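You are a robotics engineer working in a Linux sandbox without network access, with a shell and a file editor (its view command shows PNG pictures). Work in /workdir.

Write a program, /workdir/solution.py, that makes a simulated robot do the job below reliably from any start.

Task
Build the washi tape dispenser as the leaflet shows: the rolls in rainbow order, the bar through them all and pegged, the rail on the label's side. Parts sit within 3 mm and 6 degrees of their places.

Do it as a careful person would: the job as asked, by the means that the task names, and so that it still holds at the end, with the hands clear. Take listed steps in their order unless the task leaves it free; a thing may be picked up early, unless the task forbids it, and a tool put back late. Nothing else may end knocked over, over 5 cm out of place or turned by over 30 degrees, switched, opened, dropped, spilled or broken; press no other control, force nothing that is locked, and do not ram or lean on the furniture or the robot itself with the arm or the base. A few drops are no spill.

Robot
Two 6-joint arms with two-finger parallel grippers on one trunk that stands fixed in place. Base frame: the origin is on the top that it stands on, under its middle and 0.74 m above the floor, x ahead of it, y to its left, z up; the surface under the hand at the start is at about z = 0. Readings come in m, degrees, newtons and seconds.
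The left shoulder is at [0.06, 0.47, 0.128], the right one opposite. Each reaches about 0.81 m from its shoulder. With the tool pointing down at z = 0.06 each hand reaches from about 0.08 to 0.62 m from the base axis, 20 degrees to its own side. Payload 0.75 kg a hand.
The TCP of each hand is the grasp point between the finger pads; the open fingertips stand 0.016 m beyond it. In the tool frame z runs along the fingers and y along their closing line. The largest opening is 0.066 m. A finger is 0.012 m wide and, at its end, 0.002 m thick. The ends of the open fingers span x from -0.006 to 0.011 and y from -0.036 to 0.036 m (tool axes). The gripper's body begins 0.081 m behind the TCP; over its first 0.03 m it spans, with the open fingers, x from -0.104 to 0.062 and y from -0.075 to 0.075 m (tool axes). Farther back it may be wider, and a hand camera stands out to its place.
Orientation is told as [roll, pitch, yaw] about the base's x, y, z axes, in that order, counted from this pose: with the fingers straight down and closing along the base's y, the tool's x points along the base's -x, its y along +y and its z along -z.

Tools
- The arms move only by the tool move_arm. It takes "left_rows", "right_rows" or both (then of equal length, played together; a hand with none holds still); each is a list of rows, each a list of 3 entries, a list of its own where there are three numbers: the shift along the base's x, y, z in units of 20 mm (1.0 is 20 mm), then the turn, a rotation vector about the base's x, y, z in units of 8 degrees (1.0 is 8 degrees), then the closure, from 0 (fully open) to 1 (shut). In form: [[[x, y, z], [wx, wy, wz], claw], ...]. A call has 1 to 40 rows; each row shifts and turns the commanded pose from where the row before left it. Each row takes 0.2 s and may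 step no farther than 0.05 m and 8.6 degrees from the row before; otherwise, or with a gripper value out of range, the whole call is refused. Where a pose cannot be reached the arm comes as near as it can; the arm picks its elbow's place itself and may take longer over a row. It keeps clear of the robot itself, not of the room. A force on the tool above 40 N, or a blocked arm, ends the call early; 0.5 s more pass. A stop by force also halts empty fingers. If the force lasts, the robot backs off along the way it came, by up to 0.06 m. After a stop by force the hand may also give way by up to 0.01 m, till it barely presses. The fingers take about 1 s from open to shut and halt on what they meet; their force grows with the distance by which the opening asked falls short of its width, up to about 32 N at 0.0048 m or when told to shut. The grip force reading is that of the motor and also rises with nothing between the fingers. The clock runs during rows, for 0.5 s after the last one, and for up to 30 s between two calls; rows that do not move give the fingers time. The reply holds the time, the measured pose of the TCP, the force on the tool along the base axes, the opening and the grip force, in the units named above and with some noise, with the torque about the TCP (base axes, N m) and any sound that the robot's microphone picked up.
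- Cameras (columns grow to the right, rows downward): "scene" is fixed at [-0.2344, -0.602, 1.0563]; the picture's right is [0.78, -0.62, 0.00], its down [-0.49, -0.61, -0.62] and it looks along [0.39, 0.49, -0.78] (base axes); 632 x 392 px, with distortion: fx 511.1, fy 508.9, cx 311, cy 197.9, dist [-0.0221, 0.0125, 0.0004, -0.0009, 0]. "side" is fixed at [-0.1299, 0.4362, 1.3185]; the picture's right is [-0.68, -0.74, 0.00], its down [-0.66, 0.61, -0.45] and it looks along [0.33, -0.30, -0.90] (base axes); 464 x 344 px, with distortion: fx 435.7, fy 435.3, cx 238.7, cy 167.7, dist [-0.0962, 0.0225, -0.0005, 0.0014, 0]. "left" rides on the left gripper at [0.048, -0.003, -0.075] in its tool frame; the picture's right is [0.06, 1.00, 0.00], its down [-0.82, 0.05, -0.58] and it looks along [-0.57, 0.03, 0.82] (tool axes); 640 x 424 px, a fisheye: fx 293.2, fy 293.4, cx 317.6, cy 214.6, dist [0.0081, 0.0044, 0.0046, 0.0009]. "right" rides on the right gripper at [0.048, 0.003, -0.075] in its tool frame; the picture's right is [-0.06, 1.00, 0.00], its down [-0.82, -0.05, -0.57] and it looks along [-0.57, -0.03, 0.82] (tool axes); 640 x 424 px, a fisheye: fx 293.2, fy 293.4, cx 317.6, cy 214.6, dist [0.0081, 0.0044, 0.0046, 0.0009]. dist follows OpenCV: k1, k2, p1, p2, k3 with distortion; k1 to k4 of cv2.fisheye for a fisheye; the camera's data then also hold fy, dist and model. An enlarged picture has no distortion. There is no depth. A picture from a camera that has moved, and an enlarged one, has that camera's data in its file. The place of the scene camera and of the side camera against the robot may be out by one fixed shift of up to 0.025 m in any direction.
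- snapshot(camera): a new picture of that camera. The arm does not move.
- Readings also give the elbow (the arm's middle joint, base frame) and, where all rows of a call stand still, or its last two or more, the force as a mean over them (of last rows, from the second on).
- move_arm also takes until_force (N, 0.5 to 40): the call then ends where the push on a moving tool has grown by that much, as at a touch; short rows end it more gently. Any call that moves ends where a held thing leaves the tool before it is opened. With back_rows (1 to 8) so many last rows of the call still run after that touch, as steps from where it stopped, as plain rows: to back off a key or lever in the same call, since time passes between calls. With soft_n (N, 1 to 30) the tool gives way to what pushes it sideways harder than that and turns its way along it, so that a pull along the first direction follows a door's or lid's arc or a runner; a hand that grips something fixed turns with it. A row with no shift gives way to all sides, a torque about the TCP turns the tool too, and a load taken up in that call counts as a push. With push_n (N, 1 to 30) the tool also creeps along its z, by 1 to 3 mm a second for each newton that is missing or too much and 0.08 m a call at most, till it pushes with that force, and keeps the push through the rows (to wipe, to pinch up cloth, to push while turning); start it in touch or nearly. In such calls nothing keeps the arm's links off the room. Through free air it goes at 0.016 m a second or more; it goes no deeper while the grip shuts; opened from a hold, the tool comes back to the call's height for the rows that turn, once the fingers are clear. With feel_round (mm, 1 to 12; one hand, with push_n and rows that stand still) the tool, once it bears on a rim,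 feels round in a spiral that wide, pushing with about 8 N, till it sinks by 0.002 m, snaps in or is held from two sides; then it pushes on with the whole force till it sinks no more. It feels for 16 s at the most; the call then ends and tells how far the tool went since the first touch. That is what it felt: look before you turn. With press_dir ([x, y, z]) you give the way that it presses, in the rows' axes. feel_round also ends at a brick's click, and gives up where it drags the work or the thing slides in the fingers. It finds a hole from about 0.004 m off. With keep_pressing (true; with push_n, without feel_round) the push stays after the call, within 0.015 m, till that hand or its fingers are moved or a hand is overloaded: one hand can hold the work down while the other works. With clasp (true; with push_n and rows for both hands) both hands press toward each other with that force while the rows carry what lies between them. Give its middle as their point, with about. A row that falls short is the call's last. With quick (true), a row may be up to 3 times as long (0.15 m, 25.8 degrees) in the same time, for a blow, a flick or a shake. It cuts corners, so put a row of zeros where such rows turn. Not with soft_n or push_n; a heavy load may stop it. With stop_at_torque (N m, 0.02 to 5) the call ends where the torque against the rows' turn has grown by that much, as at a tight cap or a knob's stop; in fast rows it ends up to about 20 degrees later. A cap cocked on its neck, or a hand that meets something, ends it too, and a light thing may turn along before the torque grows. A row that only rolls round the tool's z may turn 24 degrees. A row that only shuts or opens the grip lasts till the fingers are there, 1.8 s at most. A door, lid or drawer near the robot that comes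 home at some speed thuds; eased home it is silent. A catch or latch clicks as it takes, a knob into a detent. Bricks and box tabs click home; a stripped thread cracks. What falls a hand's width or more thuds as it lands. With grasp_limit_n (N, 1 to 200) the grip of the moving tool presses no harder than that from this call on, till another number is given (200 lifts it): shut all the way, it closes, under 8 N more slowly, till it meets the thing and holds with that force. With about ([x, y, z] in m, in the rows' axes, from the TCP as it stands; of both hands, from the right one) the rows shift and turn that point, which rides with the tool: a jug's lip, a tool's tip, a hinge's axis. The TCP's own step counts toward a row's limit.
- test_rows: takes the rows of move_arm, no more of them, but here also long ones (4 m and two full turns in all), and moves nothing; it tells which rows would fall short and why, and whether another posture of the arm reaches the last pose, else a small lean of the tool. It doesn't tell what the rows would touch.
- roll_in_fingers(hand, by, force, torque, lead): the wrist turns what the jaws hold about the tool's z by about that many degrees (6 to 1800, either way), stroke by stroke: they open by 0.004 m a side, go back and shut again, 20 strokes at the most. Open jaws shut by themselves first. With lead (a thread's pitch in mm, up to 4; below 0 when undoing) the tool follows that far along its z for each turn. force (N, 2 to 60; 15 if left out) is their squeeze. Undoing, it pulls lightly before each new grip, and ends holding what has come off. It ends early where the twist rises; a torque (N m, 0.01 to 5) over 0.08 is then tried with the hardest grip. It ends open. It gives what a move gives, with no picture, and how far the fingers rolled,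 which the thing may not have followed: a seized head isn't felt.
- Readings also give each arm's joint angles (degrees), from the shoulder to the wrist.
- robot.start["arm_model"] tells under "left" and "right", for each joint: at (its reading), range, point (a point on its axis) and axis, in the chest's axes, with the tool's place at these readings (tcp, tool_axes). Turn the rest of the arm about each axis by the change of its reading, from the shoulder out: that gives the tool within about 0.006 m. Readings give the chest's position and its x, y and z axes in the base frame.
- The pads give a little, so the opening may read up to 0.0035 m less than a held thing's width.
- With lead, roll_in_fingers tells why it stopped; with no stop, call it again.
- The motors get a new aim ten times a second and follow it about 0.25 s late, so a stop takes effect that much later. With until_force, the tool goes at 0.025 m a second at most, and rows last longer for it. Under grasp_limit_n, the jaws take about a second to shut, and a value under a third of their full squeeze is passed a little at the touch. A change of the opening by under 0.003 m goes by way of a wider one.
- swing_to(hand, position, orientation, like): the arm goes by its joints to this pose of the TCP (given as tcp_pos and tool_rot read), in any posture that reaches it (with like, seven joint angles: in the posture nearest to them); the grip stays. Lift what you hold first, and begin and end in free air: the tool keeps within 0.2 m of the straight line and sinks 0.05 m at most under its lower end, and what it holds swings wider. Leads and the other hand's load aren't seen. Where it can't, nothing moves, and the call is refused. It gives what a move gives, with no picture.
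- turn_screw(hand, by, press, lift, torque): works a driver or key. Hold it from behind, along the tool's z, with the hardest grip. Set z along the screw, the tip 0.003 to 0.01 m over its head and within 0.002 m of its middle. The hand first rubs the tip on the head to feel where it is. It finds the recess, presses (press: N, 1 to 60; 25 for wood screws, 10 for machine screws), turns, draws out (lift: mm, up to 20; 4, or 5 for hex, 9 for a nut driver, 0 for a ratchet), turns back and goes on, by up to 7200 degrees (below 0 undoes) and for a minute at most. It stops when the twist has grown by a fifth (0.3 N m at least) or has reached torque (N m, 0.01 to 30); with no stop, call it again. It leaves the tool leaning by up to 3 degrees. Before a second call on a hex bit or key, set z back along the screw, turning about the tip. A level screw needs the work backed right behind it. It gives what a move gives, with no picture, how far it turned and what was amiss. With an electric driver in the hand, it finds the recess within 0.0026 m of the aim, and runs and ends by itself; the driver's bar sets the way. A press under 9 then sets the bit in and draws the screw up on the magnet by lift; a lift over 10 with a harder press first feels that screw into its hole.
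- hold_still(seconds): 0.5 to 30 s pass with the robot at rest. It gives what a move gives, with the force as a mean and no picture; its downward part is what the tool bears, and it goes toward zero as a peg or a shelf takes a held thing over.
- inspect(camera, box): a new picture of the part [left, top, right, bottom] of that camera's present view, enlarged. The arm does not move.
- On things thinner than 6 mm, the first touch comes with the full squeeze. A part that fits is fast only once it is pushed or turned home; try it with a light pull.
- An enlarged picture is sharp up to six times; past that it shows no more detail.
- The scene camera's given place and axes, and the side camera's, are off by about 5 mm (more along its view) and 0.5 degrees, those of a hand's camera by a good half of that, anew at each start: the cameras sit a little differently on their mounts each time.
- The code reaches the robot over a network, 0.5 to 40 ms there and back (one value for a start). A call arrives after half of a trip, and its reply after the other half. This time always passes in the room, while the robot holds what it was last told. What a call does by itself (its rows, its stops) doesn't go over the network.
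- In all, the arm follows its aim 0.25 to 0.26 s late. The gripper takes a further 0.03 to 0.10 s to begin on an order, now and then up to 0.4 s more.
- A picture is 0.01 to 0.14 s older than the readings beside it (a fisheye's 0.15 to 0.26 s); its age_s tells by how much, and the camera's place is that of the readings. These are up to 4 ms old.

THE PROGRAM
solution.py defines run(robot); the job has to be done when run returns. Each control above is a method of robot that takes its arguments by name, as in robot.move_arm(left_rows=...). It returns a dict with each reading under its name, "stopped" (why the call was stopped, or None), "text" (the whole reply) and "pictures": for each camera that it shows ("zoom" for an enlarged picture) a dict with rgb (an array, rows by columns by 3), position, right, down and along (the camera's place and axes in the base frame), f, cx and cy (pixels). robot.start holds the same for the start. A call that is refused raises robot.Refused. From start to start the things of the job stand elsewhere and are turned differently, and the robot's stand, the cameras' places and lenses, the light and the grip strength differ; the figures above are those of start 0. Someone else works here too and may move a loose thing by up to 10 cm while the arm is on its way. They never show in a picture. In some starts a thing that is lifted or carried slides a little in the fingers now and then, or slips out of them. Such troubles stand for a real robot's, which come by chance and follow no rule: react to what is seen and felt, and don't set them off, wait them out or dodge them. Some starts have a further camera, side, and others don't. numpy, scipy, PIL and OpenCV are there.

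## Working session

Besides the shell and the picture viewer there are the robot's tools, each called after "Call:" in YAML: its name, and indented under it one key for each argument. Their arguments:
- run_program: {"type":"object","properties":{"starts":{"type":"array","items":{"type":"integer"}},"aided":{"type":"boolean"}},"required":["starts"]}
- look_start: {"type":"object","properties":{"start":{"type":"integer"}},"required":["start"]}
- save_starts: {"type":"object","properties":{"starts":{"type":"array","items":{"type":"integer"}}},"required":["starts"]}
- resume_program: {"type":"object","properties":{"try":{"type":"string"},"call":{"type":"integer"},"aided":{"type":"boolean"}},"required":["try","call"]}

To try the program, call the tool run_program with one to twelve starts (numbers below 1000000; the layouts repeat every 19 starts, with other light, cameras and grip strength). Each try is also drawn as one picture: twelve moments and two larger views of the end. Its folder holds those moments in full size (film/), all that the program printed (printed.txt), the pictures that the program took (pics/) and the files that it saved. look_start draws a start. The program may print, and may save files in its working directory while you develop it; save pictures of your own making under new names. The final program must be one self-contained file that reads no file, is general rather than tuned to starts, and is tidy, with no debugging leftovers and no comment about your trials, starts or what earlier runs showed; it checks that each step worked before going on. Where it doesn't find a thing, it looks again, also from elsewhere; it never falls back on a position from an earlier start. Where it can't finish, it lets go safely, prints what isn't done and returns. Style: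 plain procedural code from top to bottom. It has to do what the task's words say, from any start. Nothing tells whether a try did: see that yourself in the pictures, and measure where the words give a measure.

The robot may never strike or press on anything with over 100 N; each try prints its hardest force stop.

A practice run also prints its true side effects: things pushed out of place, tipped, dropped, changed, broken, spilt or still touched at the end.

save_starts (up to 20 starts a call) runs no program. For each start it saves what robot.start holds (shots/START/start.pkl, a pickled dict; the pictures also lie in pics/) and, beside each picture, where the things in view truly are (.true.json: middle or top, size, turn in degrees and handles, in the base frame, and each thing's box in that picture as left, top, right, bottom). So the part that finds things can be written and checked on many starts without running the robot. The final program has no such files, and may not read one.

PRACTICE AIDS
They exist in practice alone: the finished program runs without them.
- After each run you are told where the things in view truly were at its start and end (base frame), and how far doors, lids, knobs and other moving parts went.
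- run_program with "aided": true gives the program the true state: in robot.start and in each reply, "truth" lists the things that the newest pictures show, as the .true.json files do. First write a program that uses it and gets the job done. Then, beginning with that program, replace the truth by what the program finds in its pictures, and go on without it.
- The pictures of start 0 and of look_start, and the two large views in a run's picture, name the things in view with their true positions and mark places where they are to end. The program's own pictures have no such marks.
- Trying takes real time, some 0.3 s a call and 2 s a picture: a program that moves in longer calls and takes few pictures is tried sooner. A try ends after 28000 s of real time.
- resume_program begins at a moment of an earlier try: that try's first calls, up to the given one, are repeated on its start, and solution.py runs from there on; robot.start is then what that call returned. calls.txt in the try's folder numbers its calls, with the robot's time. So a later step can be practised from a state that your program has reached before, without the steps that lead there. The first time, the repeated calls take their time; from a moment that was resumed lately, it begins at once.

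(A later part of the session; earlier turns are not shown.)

View /workdir/v/a.png

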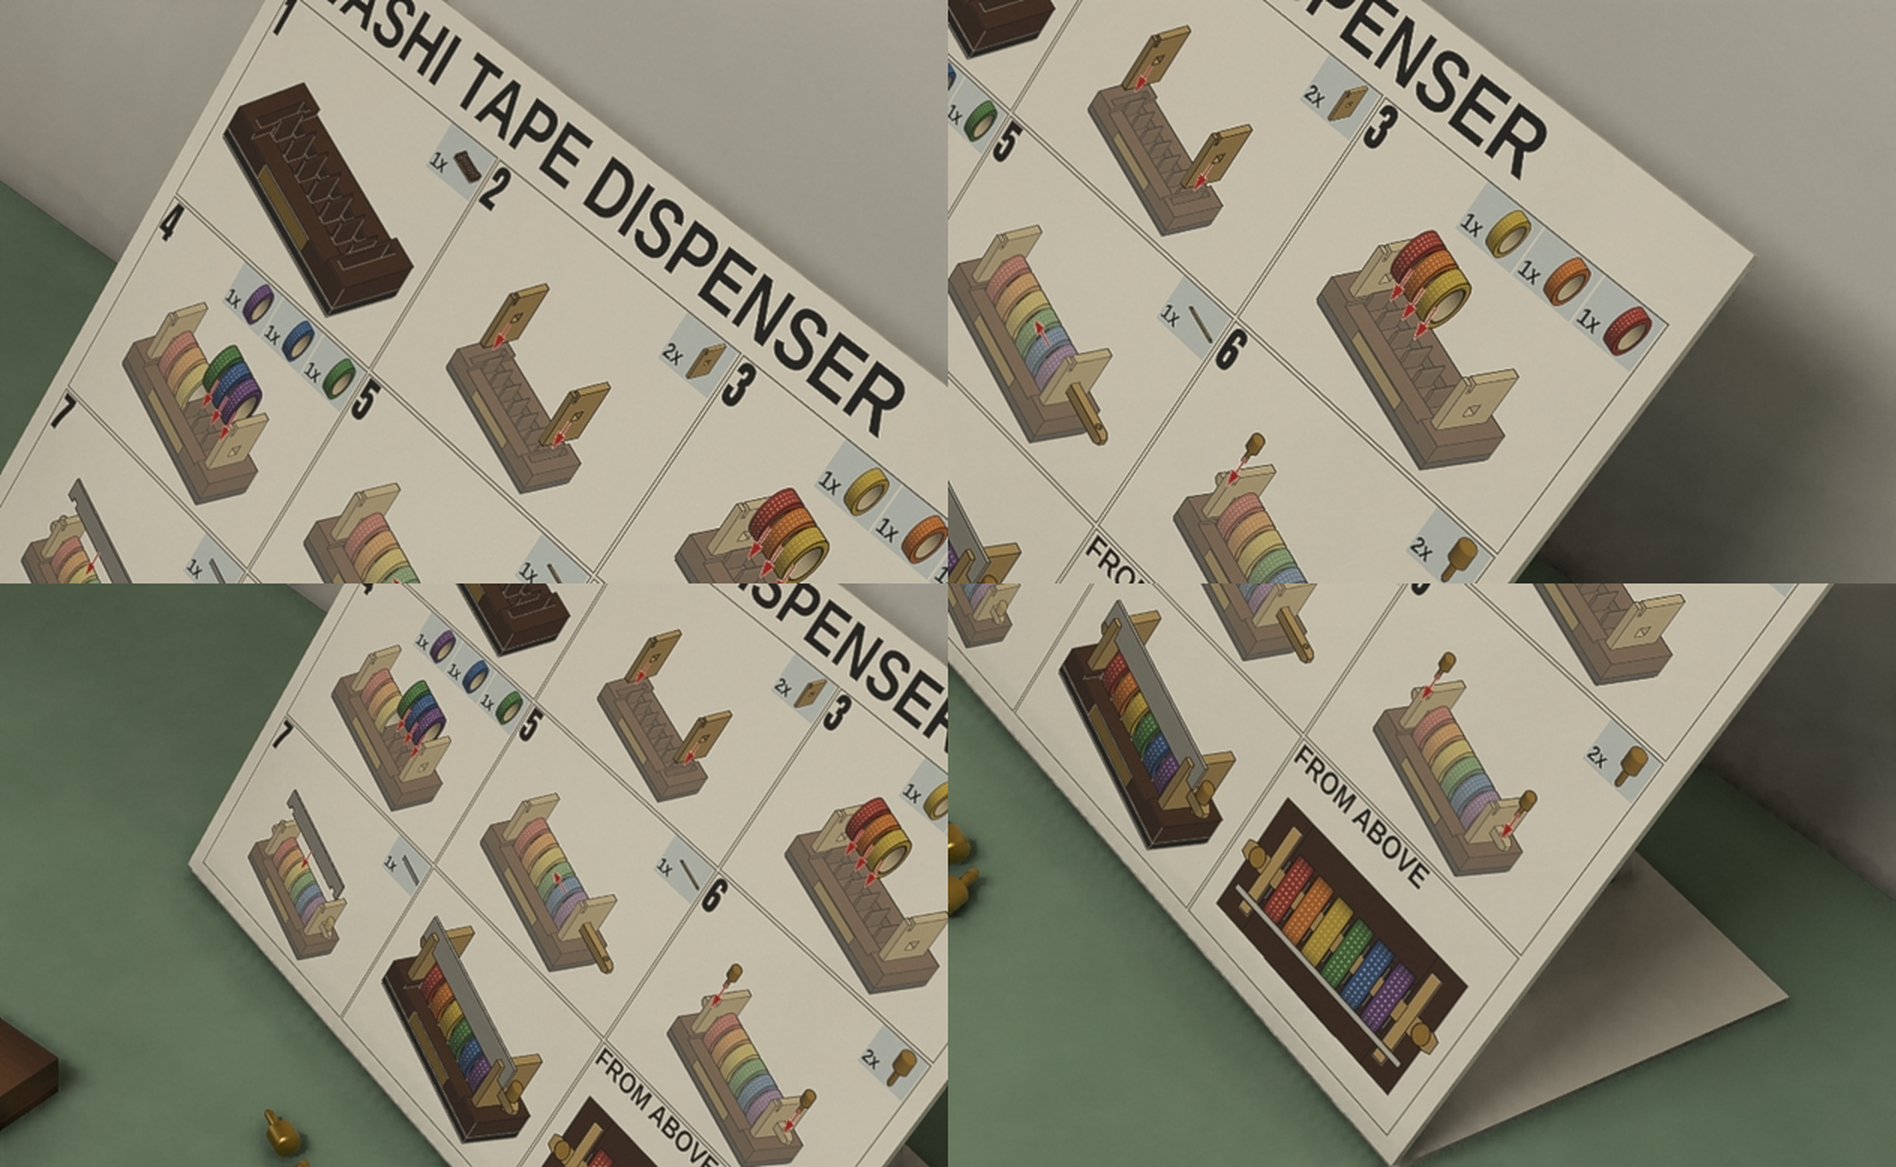

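View /workdir/v/b.png

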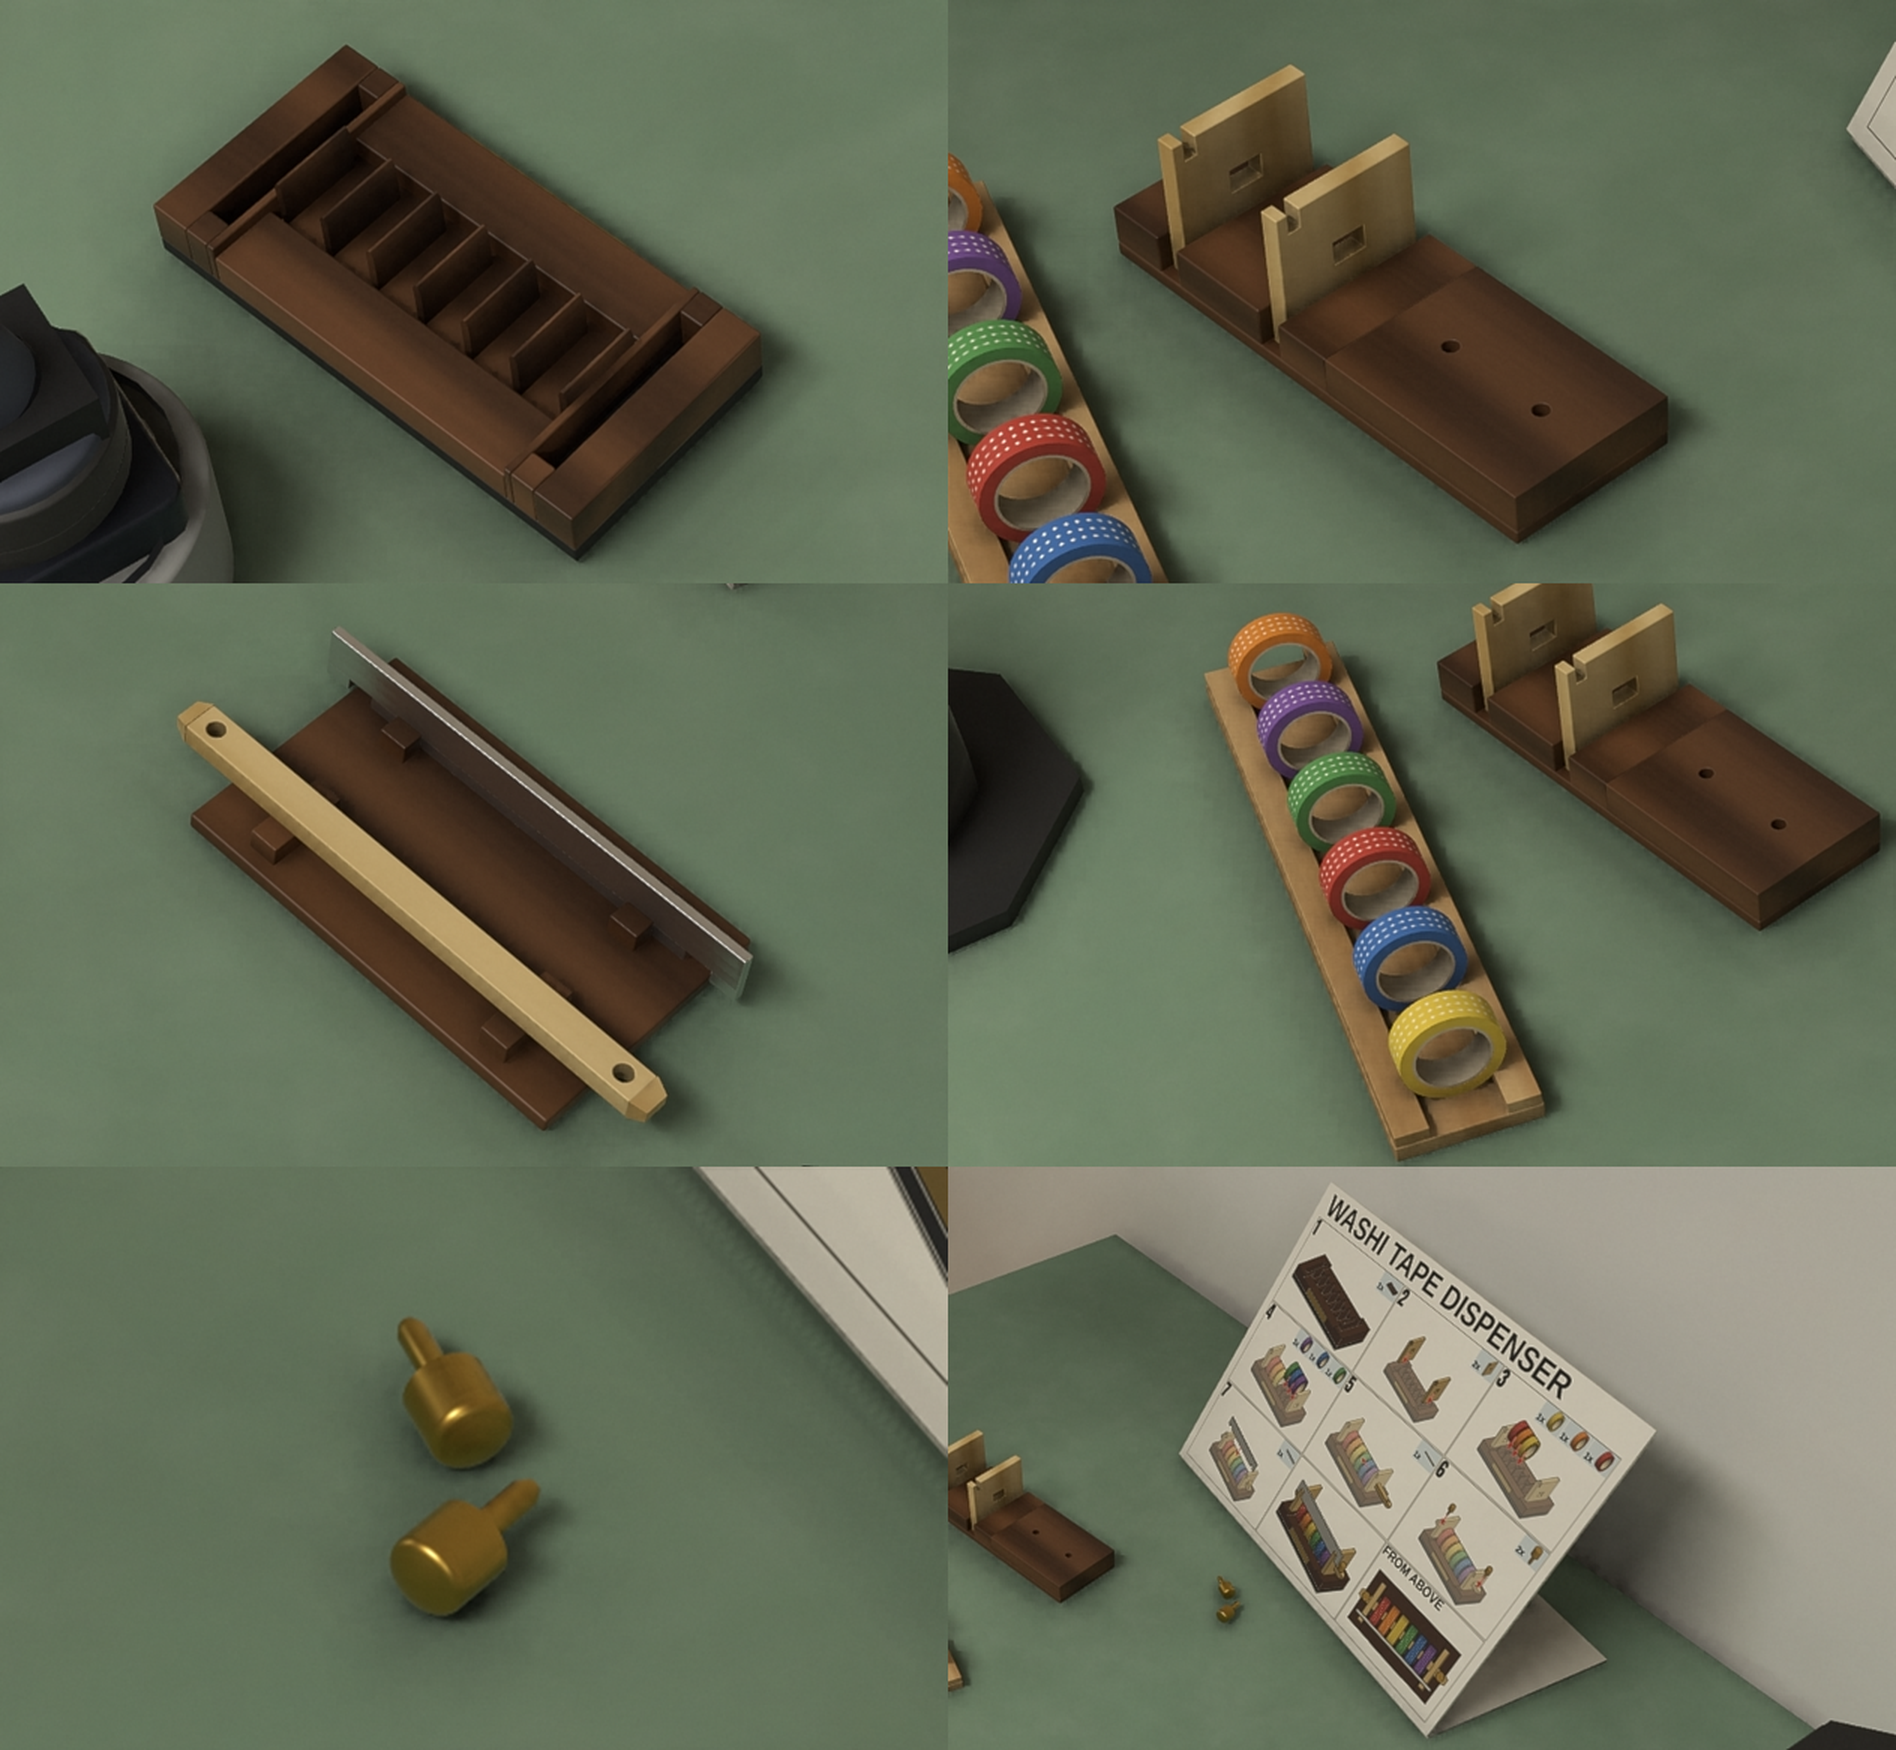

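```bash
cd /workdir && python3 -c "
import pickle,numpy as np
for s in range(20):
    d=pickle.load(open(f'shots/{s}/start.pkl','rb'))
    m=d['arm_model']; P=d['pictures']
    print(s,m['left']['point'][1],m['right']['point'][1],d['chest position'],d['left_tcp_pos'],d['right_tcp_pos'],d['left_tool_rot'],'| scene',P['scene']['position'],P['scene']['f'],'| side',P['side']['position'],P['side']['f'],P['left']['f'],P['left']['rgb'].shape,P['left']['model'],P['scene']['rgb'].shape)
"
cat > solution.py <<'E'
import numpy as np, time, pickle
def run(robot):
    log=[]
    cmd=np.array(robot.start['left_tcp_pos'],float)
    def mv(d,n=1,w=(0,0,0),claw=0,tail=0,**k):
        nonlocal cmd
        t=time.time()
        rows=[[list(np.array(d)/20/n),list(np.array(w)/8/n),claw]]*n+[[[0,0,0],[0,0,0],claw]]*tail
        r=robot.move_arm(left_rows=rows,**k)
        t1=time.time()-t
        cmd=cmd+np.array(d)/1000
        print('%.2f'%t1,r['clock'],d,'cmd',np.round(cmd*1000,1),'err',np.round((np.array(r['left_tcp_pos'])-cmd)*1000,1),r['left_tool_rot'],r['left_joint angles'],r['left_contact_force'],r['left_gripper_width'],r['left_finger_force'],r['stopped'])
        return r
    r=mv([0,0,0])
    print(r['text'],type(r['pictures']),list(r['pictures'].keys()),type(r['pictures'].get('left')))
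    t=time.time(); a=r['pictures']['left']['rgb']; print(time.time()-t,type(a))
    mv([0,0,0])
    mv([-50,0,-100],5)
    mv([0,0,0]);mv([0,0,0],5)
    for ax in range(3):
        for sg in (1,-1):
            for i in range(8):
                d=[0,0,0];d[ax]=2*sg
                mv(d)
    t=time.time();r=robot.hold_still(seconds=10);print(time.time()-t,r['text'])
    for c in (0.2,0.4,0.6,0.8,0.9,1.0): mv([0,0,0],claw=c)
    t=time.time();r=robot.snapshot(camera='left');print(time.time()-t,r['text'],r.keys())
    t=time.time();r=robot.inspect(camera='left',box=[200,80,440,240]);print(time.time()-t,r['text'],{k:v for k,v in r['pictures']['zoom'].items() if k!='rgb'},r['pictures']['zoom']['rgb'].shape)
    t=time.time();r=robot.inspect(camera='left',box=[0,0,640,424]);print(time.time()-t,r['text'],{k:v for k,v in r['pictures']['zoom'].items() if k!='rgb'})
    t=time.time();r=robot.inspect(camera='left',box=[400,0,640,160]);print(time.time()-t,r['text'],{k:v for k,v in r['pictures']['zoom'].items() if k!='rgb'})
    t=time.time();r=robot.test_rows(left_rows=[[[10,-10,0],[0,0,0],0]]);print(time.time()-t,r)
    t=time.time();r=robot.test_rows(left_rows=[[[1,-1,0],[0,0,0],0]]);print(time.time()-t,r)
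    mv([0,100,50],40)
E
```

```text
0 [0.06, 0.47, 0.0] [0.06, -0.47, 0.0] [-0.0001, -0.0001, 0.128] [0.3157, 0.158, 0.2497] [0.3363, -0.107, 0.2143] [0.7, 0.6, -0.3] | scene [-0.2344 -0.602   1.0563] 511.1 | side [-0.1299  0.4362  1.3185] 435.7 293.2 (424, 640, 3) fisheye (392, 632, 3)
1 [0.06, 0.47, 0.0] [0.06, -0.47, 0.0] [0.0, 0.0001, 0.128] [0.3598, 0.2116, 0.2152] [0.3451, -0.0743, 0.2138] [0.6, 0.6, -0.2] | scene [-0.2424 -0.5831  1.1061] 511.1 | side [-0.0047  0.1377  0.9896] 282.7 293.2 (424, 640, 3) fisheye (392, 632, 3)
2 [0.06, 0.47, 0.0] [0.06, -0.47, 0.0] [0.0001, 0.0001, 0.1279] [0.3069, 0.3836, 0.3043] [0.3954, -0.4697, 0.2037] [0.3, 0.6, 0.1] | scene [-0.0905 -0.5453  0.855 ] 502.9 | side [-0.2513  0.105   1.3446] 435.7 293.2 (424, 640, 3) fisheye (392, 632, 3)
3 [0.06, 0.47, 0.0] [0.06, -0.47, 0.0] [0.0, -0.0, 0.128] [0.336, 0.1051, 0.2145] [0.3169, -0.1546, 0.2146] [0.7, 0.6, -0.2] | scene [-0.3379 -1.1001  1.2651] 511.1 | side [-0.0049  0.1285  0.9693] 333.5 293.2 (424, 640, 3) fisheye (392, 632, 3)
4 [0.06, 0.47, 0.0] [0.06, -0.47, 0.0] [-0.0001, 0.0, 0.1279] [0.3508, 0.0356, 0.2132] [0.2738, -0.3167, 0.3448] [0.9, 0.6, -0.3] | scene [-0.3014  0.4483  0.6108] 433.2 | side [ 0.0418 -0.1533  1.0407] 374.7 293.2 (424, 640, 3) fisheye (392, 632, 3)
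5 [0.06, 0.47, 0.0] [0.06, -0.47, 0.0] [0.0001, -0.0001, 0.1281] [0.3888, 0.2931, 0.2595] [0.3502, -0.0443, 0.2135] [0.3, 0.7, -0.2] | scene [-0.5142 -1.1145  0.938 ] 511.1 | side [0.0792 0.1272 1.0076] 327.4 293.2 (424, 640, 3) fisheye (392, 632, 3)
6 [0.06, 0.47, 0.0] [0.06, -0.47, 0.0] [-0.0001, -0.0, 0.1279] [0.3226, 0.1425, 0.2151] [0.3361, -0.1079, 0.2144] [0.7, 0.5, -0.2] | scene [-0.4925 -0.8038  1.4   ] 511.1 | side [-0.0494  0.0907  1.0024] 351.5 293.2 (424, 640, 3) fisheye (392, 632, 3)
7 [0.06, 0.47, 0.0] [0.06, -0.47, 0.0] [0.0002, -0.0001, 0.128] [0.3561, 0.2176, 0.2153] [0.2753, -0.0862, 0.2658] [0.6, 0.6, -0.2] | scene [-0.3433  0.4333  0.6386] 511.1 | side [ 0.0909 -0.1705  0.9883] 345.3 293.2 (424, 640, 3) fisheye (392, 632, 3)
8 [0.06, 0.47, 0.0] [0.06, -0.47, 0.0] [0.0001, 0.0001, 0.1282] [0.3336, 0.1138, 0.2146] [0.3249, -0.1381, 0.2153] [0.7, 0.6, -0.2] | scene [-0.4377 -0.6869  0.8926] 511.1 | side [-0.068   0.0366  1.0142] 414.1 293.2 (424, 640, 3) fisheye (392, 632, 3)
9 [0.06, 0.47, 0.0] [0.06, -0.47, 0.0] [0.0001, 0.0001, 0.1281] [0.2874, 0.0215, 0.2138] [0.2711, -0.2278, 0.3159] [0.9, 0.4, -0.3] | scene [ 0.506  -0.7644  0.5923] 466.2 | side [-0.1748 -1.0012  1.3975] 435.7 293.2 (424, 640, 3) fisheye (392, 632, 3)
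10 [0.06, 0.47, 0.0] [0.06, -0.47, 0.0] [-0.0001, 0.0001, 0.128] [0.3289, 0.1247, 0.2146] [0.3699, -0.1918, 0.2151] [0.7, 0.6, -0.3] | scene [ 0.6063 -0.4184  0.8033] 359.3 | side [-0.0462 -0.167   0.9699] 360.3 293.2 (424, 640, 3) fisheye (392, 632, 3)
11 [0.06, 0.47, 0.0] [0.06, -0.47, 0.0] [-0.0, 0.0001, 0.1279] [0.3269, 0.1304, 0.2147] [0.3138, -0.1612, 0.215] [0.8, 0.6, -0.3] | scene [-0.4694 -1.5963  1.4644] 511.1 | side [ 0.0253 -0.158   1.0617] 382.0 293.2 (424, 640, 3) fisheye (392, 632, 3)
12 [0.06, 0.47, 0.0] [0.06, -0.47, 0.0] [0.0, 0.0, 0.128] [0.3717, 0.1893, 0.2147] [0.3346, -0.1097, 0.2143] [0.7, 0.7, -0.2] | scene [-0.3374 -0.6517  1.0168] 511.1 | side [-0.1431 -1.1006  0.5345] 435.7 293.2 (424, 640, 3) fisheye (392, 632, 3)
13 [0.06, 0.47, 0.0] [0.06, -0.47, 0.0] [0.0, -0.0002, 0.1281] [0.3467, 0.2338, 0.2583] [0.2882, -0.0146, 0.2136] [0.5, 0.7, -0.1] | scene [-0.2868  0.4322  0.7061] 483.7 | side [0.0593 0.0054 1.0053] 381.1 293.2 (424, 640, 3) fisheye (392, 632, 3)
14 [0.06, 0.47, 0.0] [0.06, -0.47, 0.0] [-0.0, 0.0, 0.128] [0.3329, 0.1157, 0.2146] [0.3278, -0.1296, 0.2144] [0.7, 0.5, -0.4] | scene [-0.4062 -0.7661  0.8165] 511.1 | side [-0.2842  0.2641  1.3296] 435.7 293.2 (424, 640, 3) fisheye (392, 632, 3)
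15 [0.06, 0.47, 0.0] [0.06, -0.47, 0.0] [0.0, 0.0, 0.1281] [0.3457, 0.0652, 0.2136] [0.426, -0.3671, 0.2449] [0.8, 0.6, -0.4] | scene [ 2.000e-04 -5.280e-01  8.606e-01] 433.0 | side [-0.0171  0.1777  0.9635] 321.1 293.2 (424, 640, 3) fisheye (392, 632, 3)
16 [0.06, 0.47, 0.0] [0.06, -0.47, 0.0] [0.0, 0.0, 0.128] [0.2714, 0.2279, 0.3252] [0.2879, -0.0159, 0.2137] [0.6, 0.4, -0.1] | scene [-0.0718 -0.379   0.8905] 439.4 | side [-0.1838  0.0382  1.3378] 435.7 293.2 (424, 640, 3) fisheye (392, 632, 3)
17 [0.06, 0.47, 0.0] [0.06, -0.47, 0.0] [-0.0001, -0.0001, 0.1281] [0.3905, 0.2562, 0.215] [0.3296, -0.1255, 0.2149] [0.6, 0.7, -0.2] | scene [-0.3076  0.3901  0.7598] 482.6 | side [ 0.0611 -0.1327  1.0463] 325.9 293.2 (424, 640, 3) fisheye (392, 632, 3)
18 [0.06, 0.47, 0.0] [0.06, -0.47, 0.0] [-0.0001, 0.0001, 0.128] [0.3287, 0.1279, 0.262] [0.3152, -0.1586, 0.2545] [0.7, 0.6, -0.3] | scene [-0.5243 -0.5719  0.8519] 511.1 | side [ 0.1067 -0.0431  0.9931] 338.4 293.2 (424, 640, 3) fisheye (392, 632, 3)
19 [0.06, 0.47, 0.0] [0.06, -0.47, 0.0] [-0.0001, 0.0001, 0.128] [0.3073, 0.174, 0.2571] [0.3348, -0.1114, 0.2141] [0.7, 0.6, -0.2] | scene [-0.0265 -0.6257  1.1237] 511.1 | side [0.3671 0.0158 1.0542] 320.4 293.2 (424, 640, 3) fisheye (392, 632, 3)
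```

Call:
run_program:
  starts: [0]

```text
start 0: the program crashed; ended at 1 s after 1 calls; force stops 0; side effects: none; picture: runs/003_start0/film.png
truly, at the start (base frame, m): dispenser base middle [0.404, -0.126, 0.015], turned 51.0 degrees; dotted tape roll middle [0.163, 0.112, 0.029], turned 154.0 degrees; dotted tape roll middle [0.228, 0.247, 0.029], turned 154.0 degrees; dotted tape roll middle [0.119, 0.022, 0.029], turned 154.0 degrees; dotted tape roll middle [0.185, 0.157, 0.029], turned 154.0 degrees; dotted tape roll middle [0.141, 0.067, 0.029], turned 154.0 degrees; dotted tape roll middle [0.206, 0.202, 0.029], turned 154.0 degrees; end cheek middle [0.386, 0.324, 0.035], turned -87.0 degrees; lock peg middle [0.612, 0.285, 0.006], turned -123.0 degrees; end cheek middle [0.389, 0.269, 0.035], turned -87.0 degrees; lock peg middle [0.4, 0.477, 0.006], turned -46.0 degrees; spindle bar middle [0.127, -0.146, 0.018], turned -94.0 degrees; notched rail middle [0.179, -0.149, 0.016], turned -94.0 degrees; parts holder middle [0.39, 0.249, 0.011], turned -87.0 degrees; bar rest middle [0.153, -0.148, 0.007], turned -94.0 degrees; roll holder middle [0.173, 0.135, 0.007], turned -116.0 degrees
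truly, at the end (base frame, m): dispenser base middle [0.404, -0.126, 0.015], turned 51.0 degrees; dotted tape roll middle [0.163, 0.112, 0.029], turned 154.0 degrees; dotted tape roll middle [0.228, 0.247, 0.029], turned 154.0 degrees; dotted tape roll middle [0.119, 0.022, 0.029], turned 154.0 degrees; dotted tape roll middle [0.185, 0.157, 0.029], turned 154.0 degrees; dotted tape roll middle [0.141, 0.067, 0.029], turned 154.0 degrees; dotted tape roll middle [0.206, 0.202, 0.029], turned 154.0 degrees; end cheek middle [0.386, 0.324, 0.035], turned -87.0 degrees; lock peg middle [0.612, 0.285, 0.006], turned -123.0 degrees; end cheek middle [0.389, 0.269, 0.035], turned -87.0 degrees; lock peg middle [0.4, 0.477, 0.006], turned -46.0 degrees; spindle bar middle [0.127, -0.146, 0.018], turned -94.0 degrees; notched rail middle [0.179, -0.149, 0.016], turned -94.0 degrees; parts holder middle [0.39, 0.249, 0.011], turned -87.0 degrees; bar rest middle [0.153, -0.148, 0.007], turned -94.0 degrees; roll holder middle [0.173, 0.135, 0.007], turned -116.0 degrees
0.54 0.7 [0, 0, 0] cmd [315.7 158.  249.7] err [0.1 0.2 0. ] [0.8, 0.5, -0.3] [50.7, 9.6, 0.0, 73.6, -0.1, 97.8, 50.3] [-1.4, 2.0, -3.0] 0.066 0.0 None
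clock: 0.7
left_tcp_pos: [0.3158, 0.1582, 0.2497]
left_tool_rot: [0.8, 0.5, -0.3]
left_contact_force: [-1.4, 2.0, -3.0]
left_mean force: [-1.31, 1.93, -1.61]
left_torque: [-0.23, -0.09, 0.01]
left_gripper_width: 0.066
left_finger_force: 0.0
left_joint angles: [50.7, 9.6, 0.0, 73.6, -0.1, 97.8, 50.3]
left_elbow: [0.1291, 0.3862, 0.4139]
right_tcp_pos: [0.3362, -0.107, 0.2143]
right_tool_rot: [-0.8, 0.5, 0.2]
right_contact_force: [-1.4, -1.6, -1.7]
right_mean force: [-0.69, -1.28, -0.72]
right_torque: [0.25, -0.16, 0.03]
right_gripper_width: 0.066
right_finger_force: 0.1
right_joint angles: [52.7, 20.4, 0.0, 64.7, 0.0, 95.9, 52.5]
right_elbow: [0.1569, -0.3419, 0.3879]
left joints allow a turn about the tool's z of: [220.0, -120.0]
chest position: [-0.0001, -0.0001, 0.128]
chest axes: [[1.0, 0.0, 0.0], [0.0, 1.0, 0.0], [0.0, 0.0, 1.0]] <class 'dict'> [] <class 'NoneType'>
Traceback (most recent call last):
  File "solution.py", line 16, in run
    t=time.time(); a=r['pictures']['left']['rgb']; print(time.time()-t,type(a))
                     ~~~~~~~~~~~~~^^^^^^^^
KeyError: 'left'
```

```bash
cd /workdir; cat runs/003*/printed.txt; ls runs/003*/pics | head -20;  ls runs/003*/pics | wc -l; head -5 runs/003*/calls.txt; df -h /workdir
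```

```text
0.54 0.7 [0, 0, 0] cmd [315.7 158.  249.7] err [0.1 0.2 0. ] [0.8, 0.5, -0.3] [50.7, 9.6, 0.0, 73.6, -0.1, 97.8, 50.3] [-1.4, 2.0, -3.0] 0.066 0.0 None
clock: 0.7
left_tcp_pos: [0.3158, 0.1582, 0.2497]
left_tool_rot: [0.8, 0.5, -0.3]
left_contact_force: [-1.4, 2.0, -3.0]
left_mean force: [-1.31, 1.93, -1.61]
left_torque: [-0.23, -0.09, 0.01]
left_gripper_width: 0.066
left_finger_force: 0.0
left_joint angles: [50.7, 9.6, 0.0, 73.6, -0.1, 97.8, 50.3]
left_elbow: [0.1291, 0.3862, 0.4139]
right_tcp_pos: [0.3362, -0.107, 0.2143]
right_tool_rot: [-0.8, 0.5, 0.2]
right_contact_force: [-1.4, -1.6, -1.7]
right_mean force: [-0.69, -1.28, -0.72]
right_torque: [0.25, -0.16, 0.03]
right_gripper_width: 0.066
right_finger_force: 0.1
right_joint angles: [52.7, 20.4, 0.0, 64.7, 0.0, 95.9, 52.5]
right_elbow: [0.1569, -0.3419, 0.3879]
left joints allow a turn about the tool's z of: [220.0, -120.0]
chest position: [-0.0001, -0.0001, 0.128]
chest axes: [[1.0, 0.0, 0.0], [0.0, 1.0, 0.0], [0.0, 0.0, 1.0]] <class 'dict'> [] <class 'NoneType'>
Traceback (most recent call last):
  File "solution.py", line 16, in run
    t=time.time(); a=r['pictures']['left']['rgb']; print(time.time()-t,type(a))
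                     ~~~~~~~~~~~~~^^^^^^^^
KeyError: 'left'
000_left.json
000_left.png
000_right.json
000_right.png
000_scene.json
000_scene.png
000_side.json
000_side.png
8
1 0.7 s move_arm
Filesystem      Size  Used Avail Use% Mounted on
/dev/vda        252G  1.5G   80G   2% /
```

```bash
cd /workdir && sed -i "/a=r\['pictures'\]\['left'\]/d; /print(r\['text'\],type/d" solution.py && sed -i "s/r\['stopped'\])$/r['stopped'],list(r['pictures']))/; s/r=robot.hold_still(seconds=10);print(time.time()-t,r\['text'\])/r=robot.hold_still(seconds=10);print(time.time()-t,r['left_tcp_pos'])/" solution.py
```

```text
(no output)
```

Call:
run_program:
  starts: [0]
  aided: true

```text
start 0: the program ran to its end; ended at 65 s after 67 calls; force stops 0; side effects: none; picture: runs/004_start0/film.png
truly, at the start (base frame, m): dispenser base middle [0.404, -0.126, 0.015], turned 51.0 degrees; dotted tape roll middle [0.163, 0.112, 0.029], turned 154.0 degrees; dotted tape roll middle [0.228, 0.247, 0.029], turned 154.0 degrees; dotted tape roll middle [0.119, 0.022, 0.029], turned 154.0 degrees; dotted tape roll middle [0.185, 0.157, 0.029], turned 154.0 degrees; dotted tape roll middle [0.141, 0.067, 0.029], turned 154.0 degrees; dotted tape roll middle [0.206, 0.202, 0.029], turned 154.0 degrees; end cheek middle [0.386, 0.324, 0.035], turned -87.0 degrees; lock peg middle [0.612, 0.285, 0.006], turned -123.0 degrees; end cheek middle [0.389, 0.269, 0.035], turned -87.0 degrees; lock peg middle [0.4, 0.477, 0.006], turned -46.0 degrees; spindle bar middle [0.127, -0.146, 0.018], turned -94.0 degrees; notched rail middle [0.179, -0.149, 0.016], turned -94.0 degrees; parts holder middle [0.39, 0.249, 0.011], turned -87.0 degrees; bar rest middle [0.153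, -0.148, 0.007], turned -94.0 degrees; roll holder middle [0.173, 0.135, 0.007], turned -116.0 degrees
truly, at the end (base frame, m): dispenser base middle [0.404, -0.126, 0.015], turned 51.0 degrees; dotted tape roll middle [0.163, 0.112, 0.029], turned 154.0 degrees; dotted tape roll middle [0.228, 0.247, 0.029], turned 154.0 degrees; dotted tape roll middle [0.119, 0.022, 0.029], turned 154.0 degrees; dotted tape roll middle [0.185, 0.157, 0.029], turned 154.0 degrees; dotted tape roll middle [0.141, 0.067, 0.029], turned 154.0 degrees; dotted tape roll middle [0.206, 0.202, 0.029], turned 154.0 degrees; end cheek middle [0.386, 0.324, 0.035], turned -87.0 degrees; lock peg middle [0.612, 0.285, 0.006], turned -123.0 degrees; end cheek middle [0.389, 0.269, 0.035], turned -87.0 degrees; lock peg middle [0.4, 0.477, 0.006], turned -46.0 degrees; spindle bar middle [0.127, -0.146, 0.018], turned -94.0 degrees; notched rail middle [0.179, -0.149, 0.016], turned -94.0 degrees; parts holder middle [0.39, 0.249, 0.011], turned -87.0 degrees; roll holder middle [0.173, 0.135, 0.007], turned -116.0 degrees; bar rest middle [0.153, -0.148, 0.007], turned -94.0 degrees
h': [{'name': 'dispenser base', 'centre': [0.404, -0.126, 0.015], 'size': [0.17, 0.08, 0.03], 'yaw': 51.0, 'tilt': 0, 'foot_top_z': [0.0, 0.03]}, {'name': 'dotted tape roll', 'centre': [0.163, 0.112, 0.029], 'size': [0.042, 0.042, 0.015], 'yaw': 154.0, 'tilt': 90, 'foot_top_z': [0.007, 0.051]}, {'name': 'dotted tape roll', 'centre': [0.228, 0.247, 0.029], 'size': [0.042, 0.042, 0.015], 'yaw': 154.0, 'tilt': 90, 'foot_top_z': [0.007, 0.051]}, {'name': 'dotted tape roll', 'centre': [0.119, 0.022, 0.029], 'size': [0.042, 0.042, 0.015], 'yaw': 154.0, 'tilt': 90, 'foot_top_z': [0.007, 0.051]}, {'name': 'dotted tape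 roll', 'centre': [0.185, 0.157, 0.029], 'size': [0.042, 0.042, 0.015], 'yaw': 154.0, 'tilt': 90, 'foot_top_z': [0.007, 0.051]}, {'name': 'dotted tape roll', 'centre': [0.141, 0.067, 0.029], 'size': [0.042, 0.042, 0.015], 'yaw': 154.0, 'tilt': 90, 'foot_top_z': [0.007, 0.051]}, {'name': 'dotted tape roll', 'centre': [0.206, 0.202, 0.029], 'size': [0.042, 0.042, 0.015], 'yaw': 154.0, 'tilt': 90, 'foot_top_z': [0.007, 0.051]}, {'name': 'end cheek', 'centre': [0.386, 0.324, 0.035], 'size': [0.008, 0.06, 0.058], 'yaw': -87.0, 'tilt': 0, 'foot_top_z': [0.006, 0.064]}, {'name': 'lock peg', 'centre': [0.612, 0.285, 0.006], 'size': [0.013, 0.013, 0.027], 'yaw': -123.0, 'tilt': 90, 'foot_top_z': [-0.001, 0.014]}, {'name': 'end cheek', 'centre': [0.389, 0.269, 0.035], 'size': [0.008, 0.06, 0.058], 'yaw': -87.0, 'tilt': 0, 'foot_top_z': [0.006, 0.064]}, {'name': 'lock peg', 'centre': [0.4, 0.477, 0.006], 'size': [0.013, 0.013, 0.027], 'yaw': -46.0, 'tilt': 90, 'foot_top_z': [-0.001, 0.014]}, {'name': 'spindle bar', 'centre': [0.127, -0.146, 0.018], 'size': [0.182, 0.012, 0.008], 'yaw': -94.0, 'tilt': 0, 'foot_top_z': [0.014, 0.022]}, {'name': 'notched rail', 'centre': [0.179, -0.149, 0.016], 'size': [0.16, 0.004, 0.02], 'yaw': -94.0, 'tilt': 0, 'foot_top_z': [0.006, 0.026]}, {'name': 'roll holder', 'centre': [0.173, 0.135, 0.007], 'size': [0.3, 0.06, 0.014], 'yaw': -116.0, 'tilt': 0, 'foot_top_z': [0.0, 0.014]}, {'name': 'parts holder', 'centre': [0.39, 0.249, 0.011], 'size': [0.21, 0.07, 0.022], 'yaw': -87.0, 'tilt': 0, 'foot_top_z': [0.0, 0.022]}, {'name': 'bar rest', 'centre': [0.153, -0.148, 0.007], 'size': [0.14, 0.09, 0.014], 'yaw': -94.0, 'tilt': 0, 'foot_top_z': [0.0, 0.014]}], 'pictures': {}}
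5.84 64.9 [0, 100, 50] cmd [265.7 258.  199.7] err [ 0.5 -2.1 -1.3] [0.7, 0.8, -0.5] [46.0, -10.7, 0.0, 107.5, 0.1, 84.3, 45.4] [6.0, -7.8, 1.3] 0.066 0.0 None []
```

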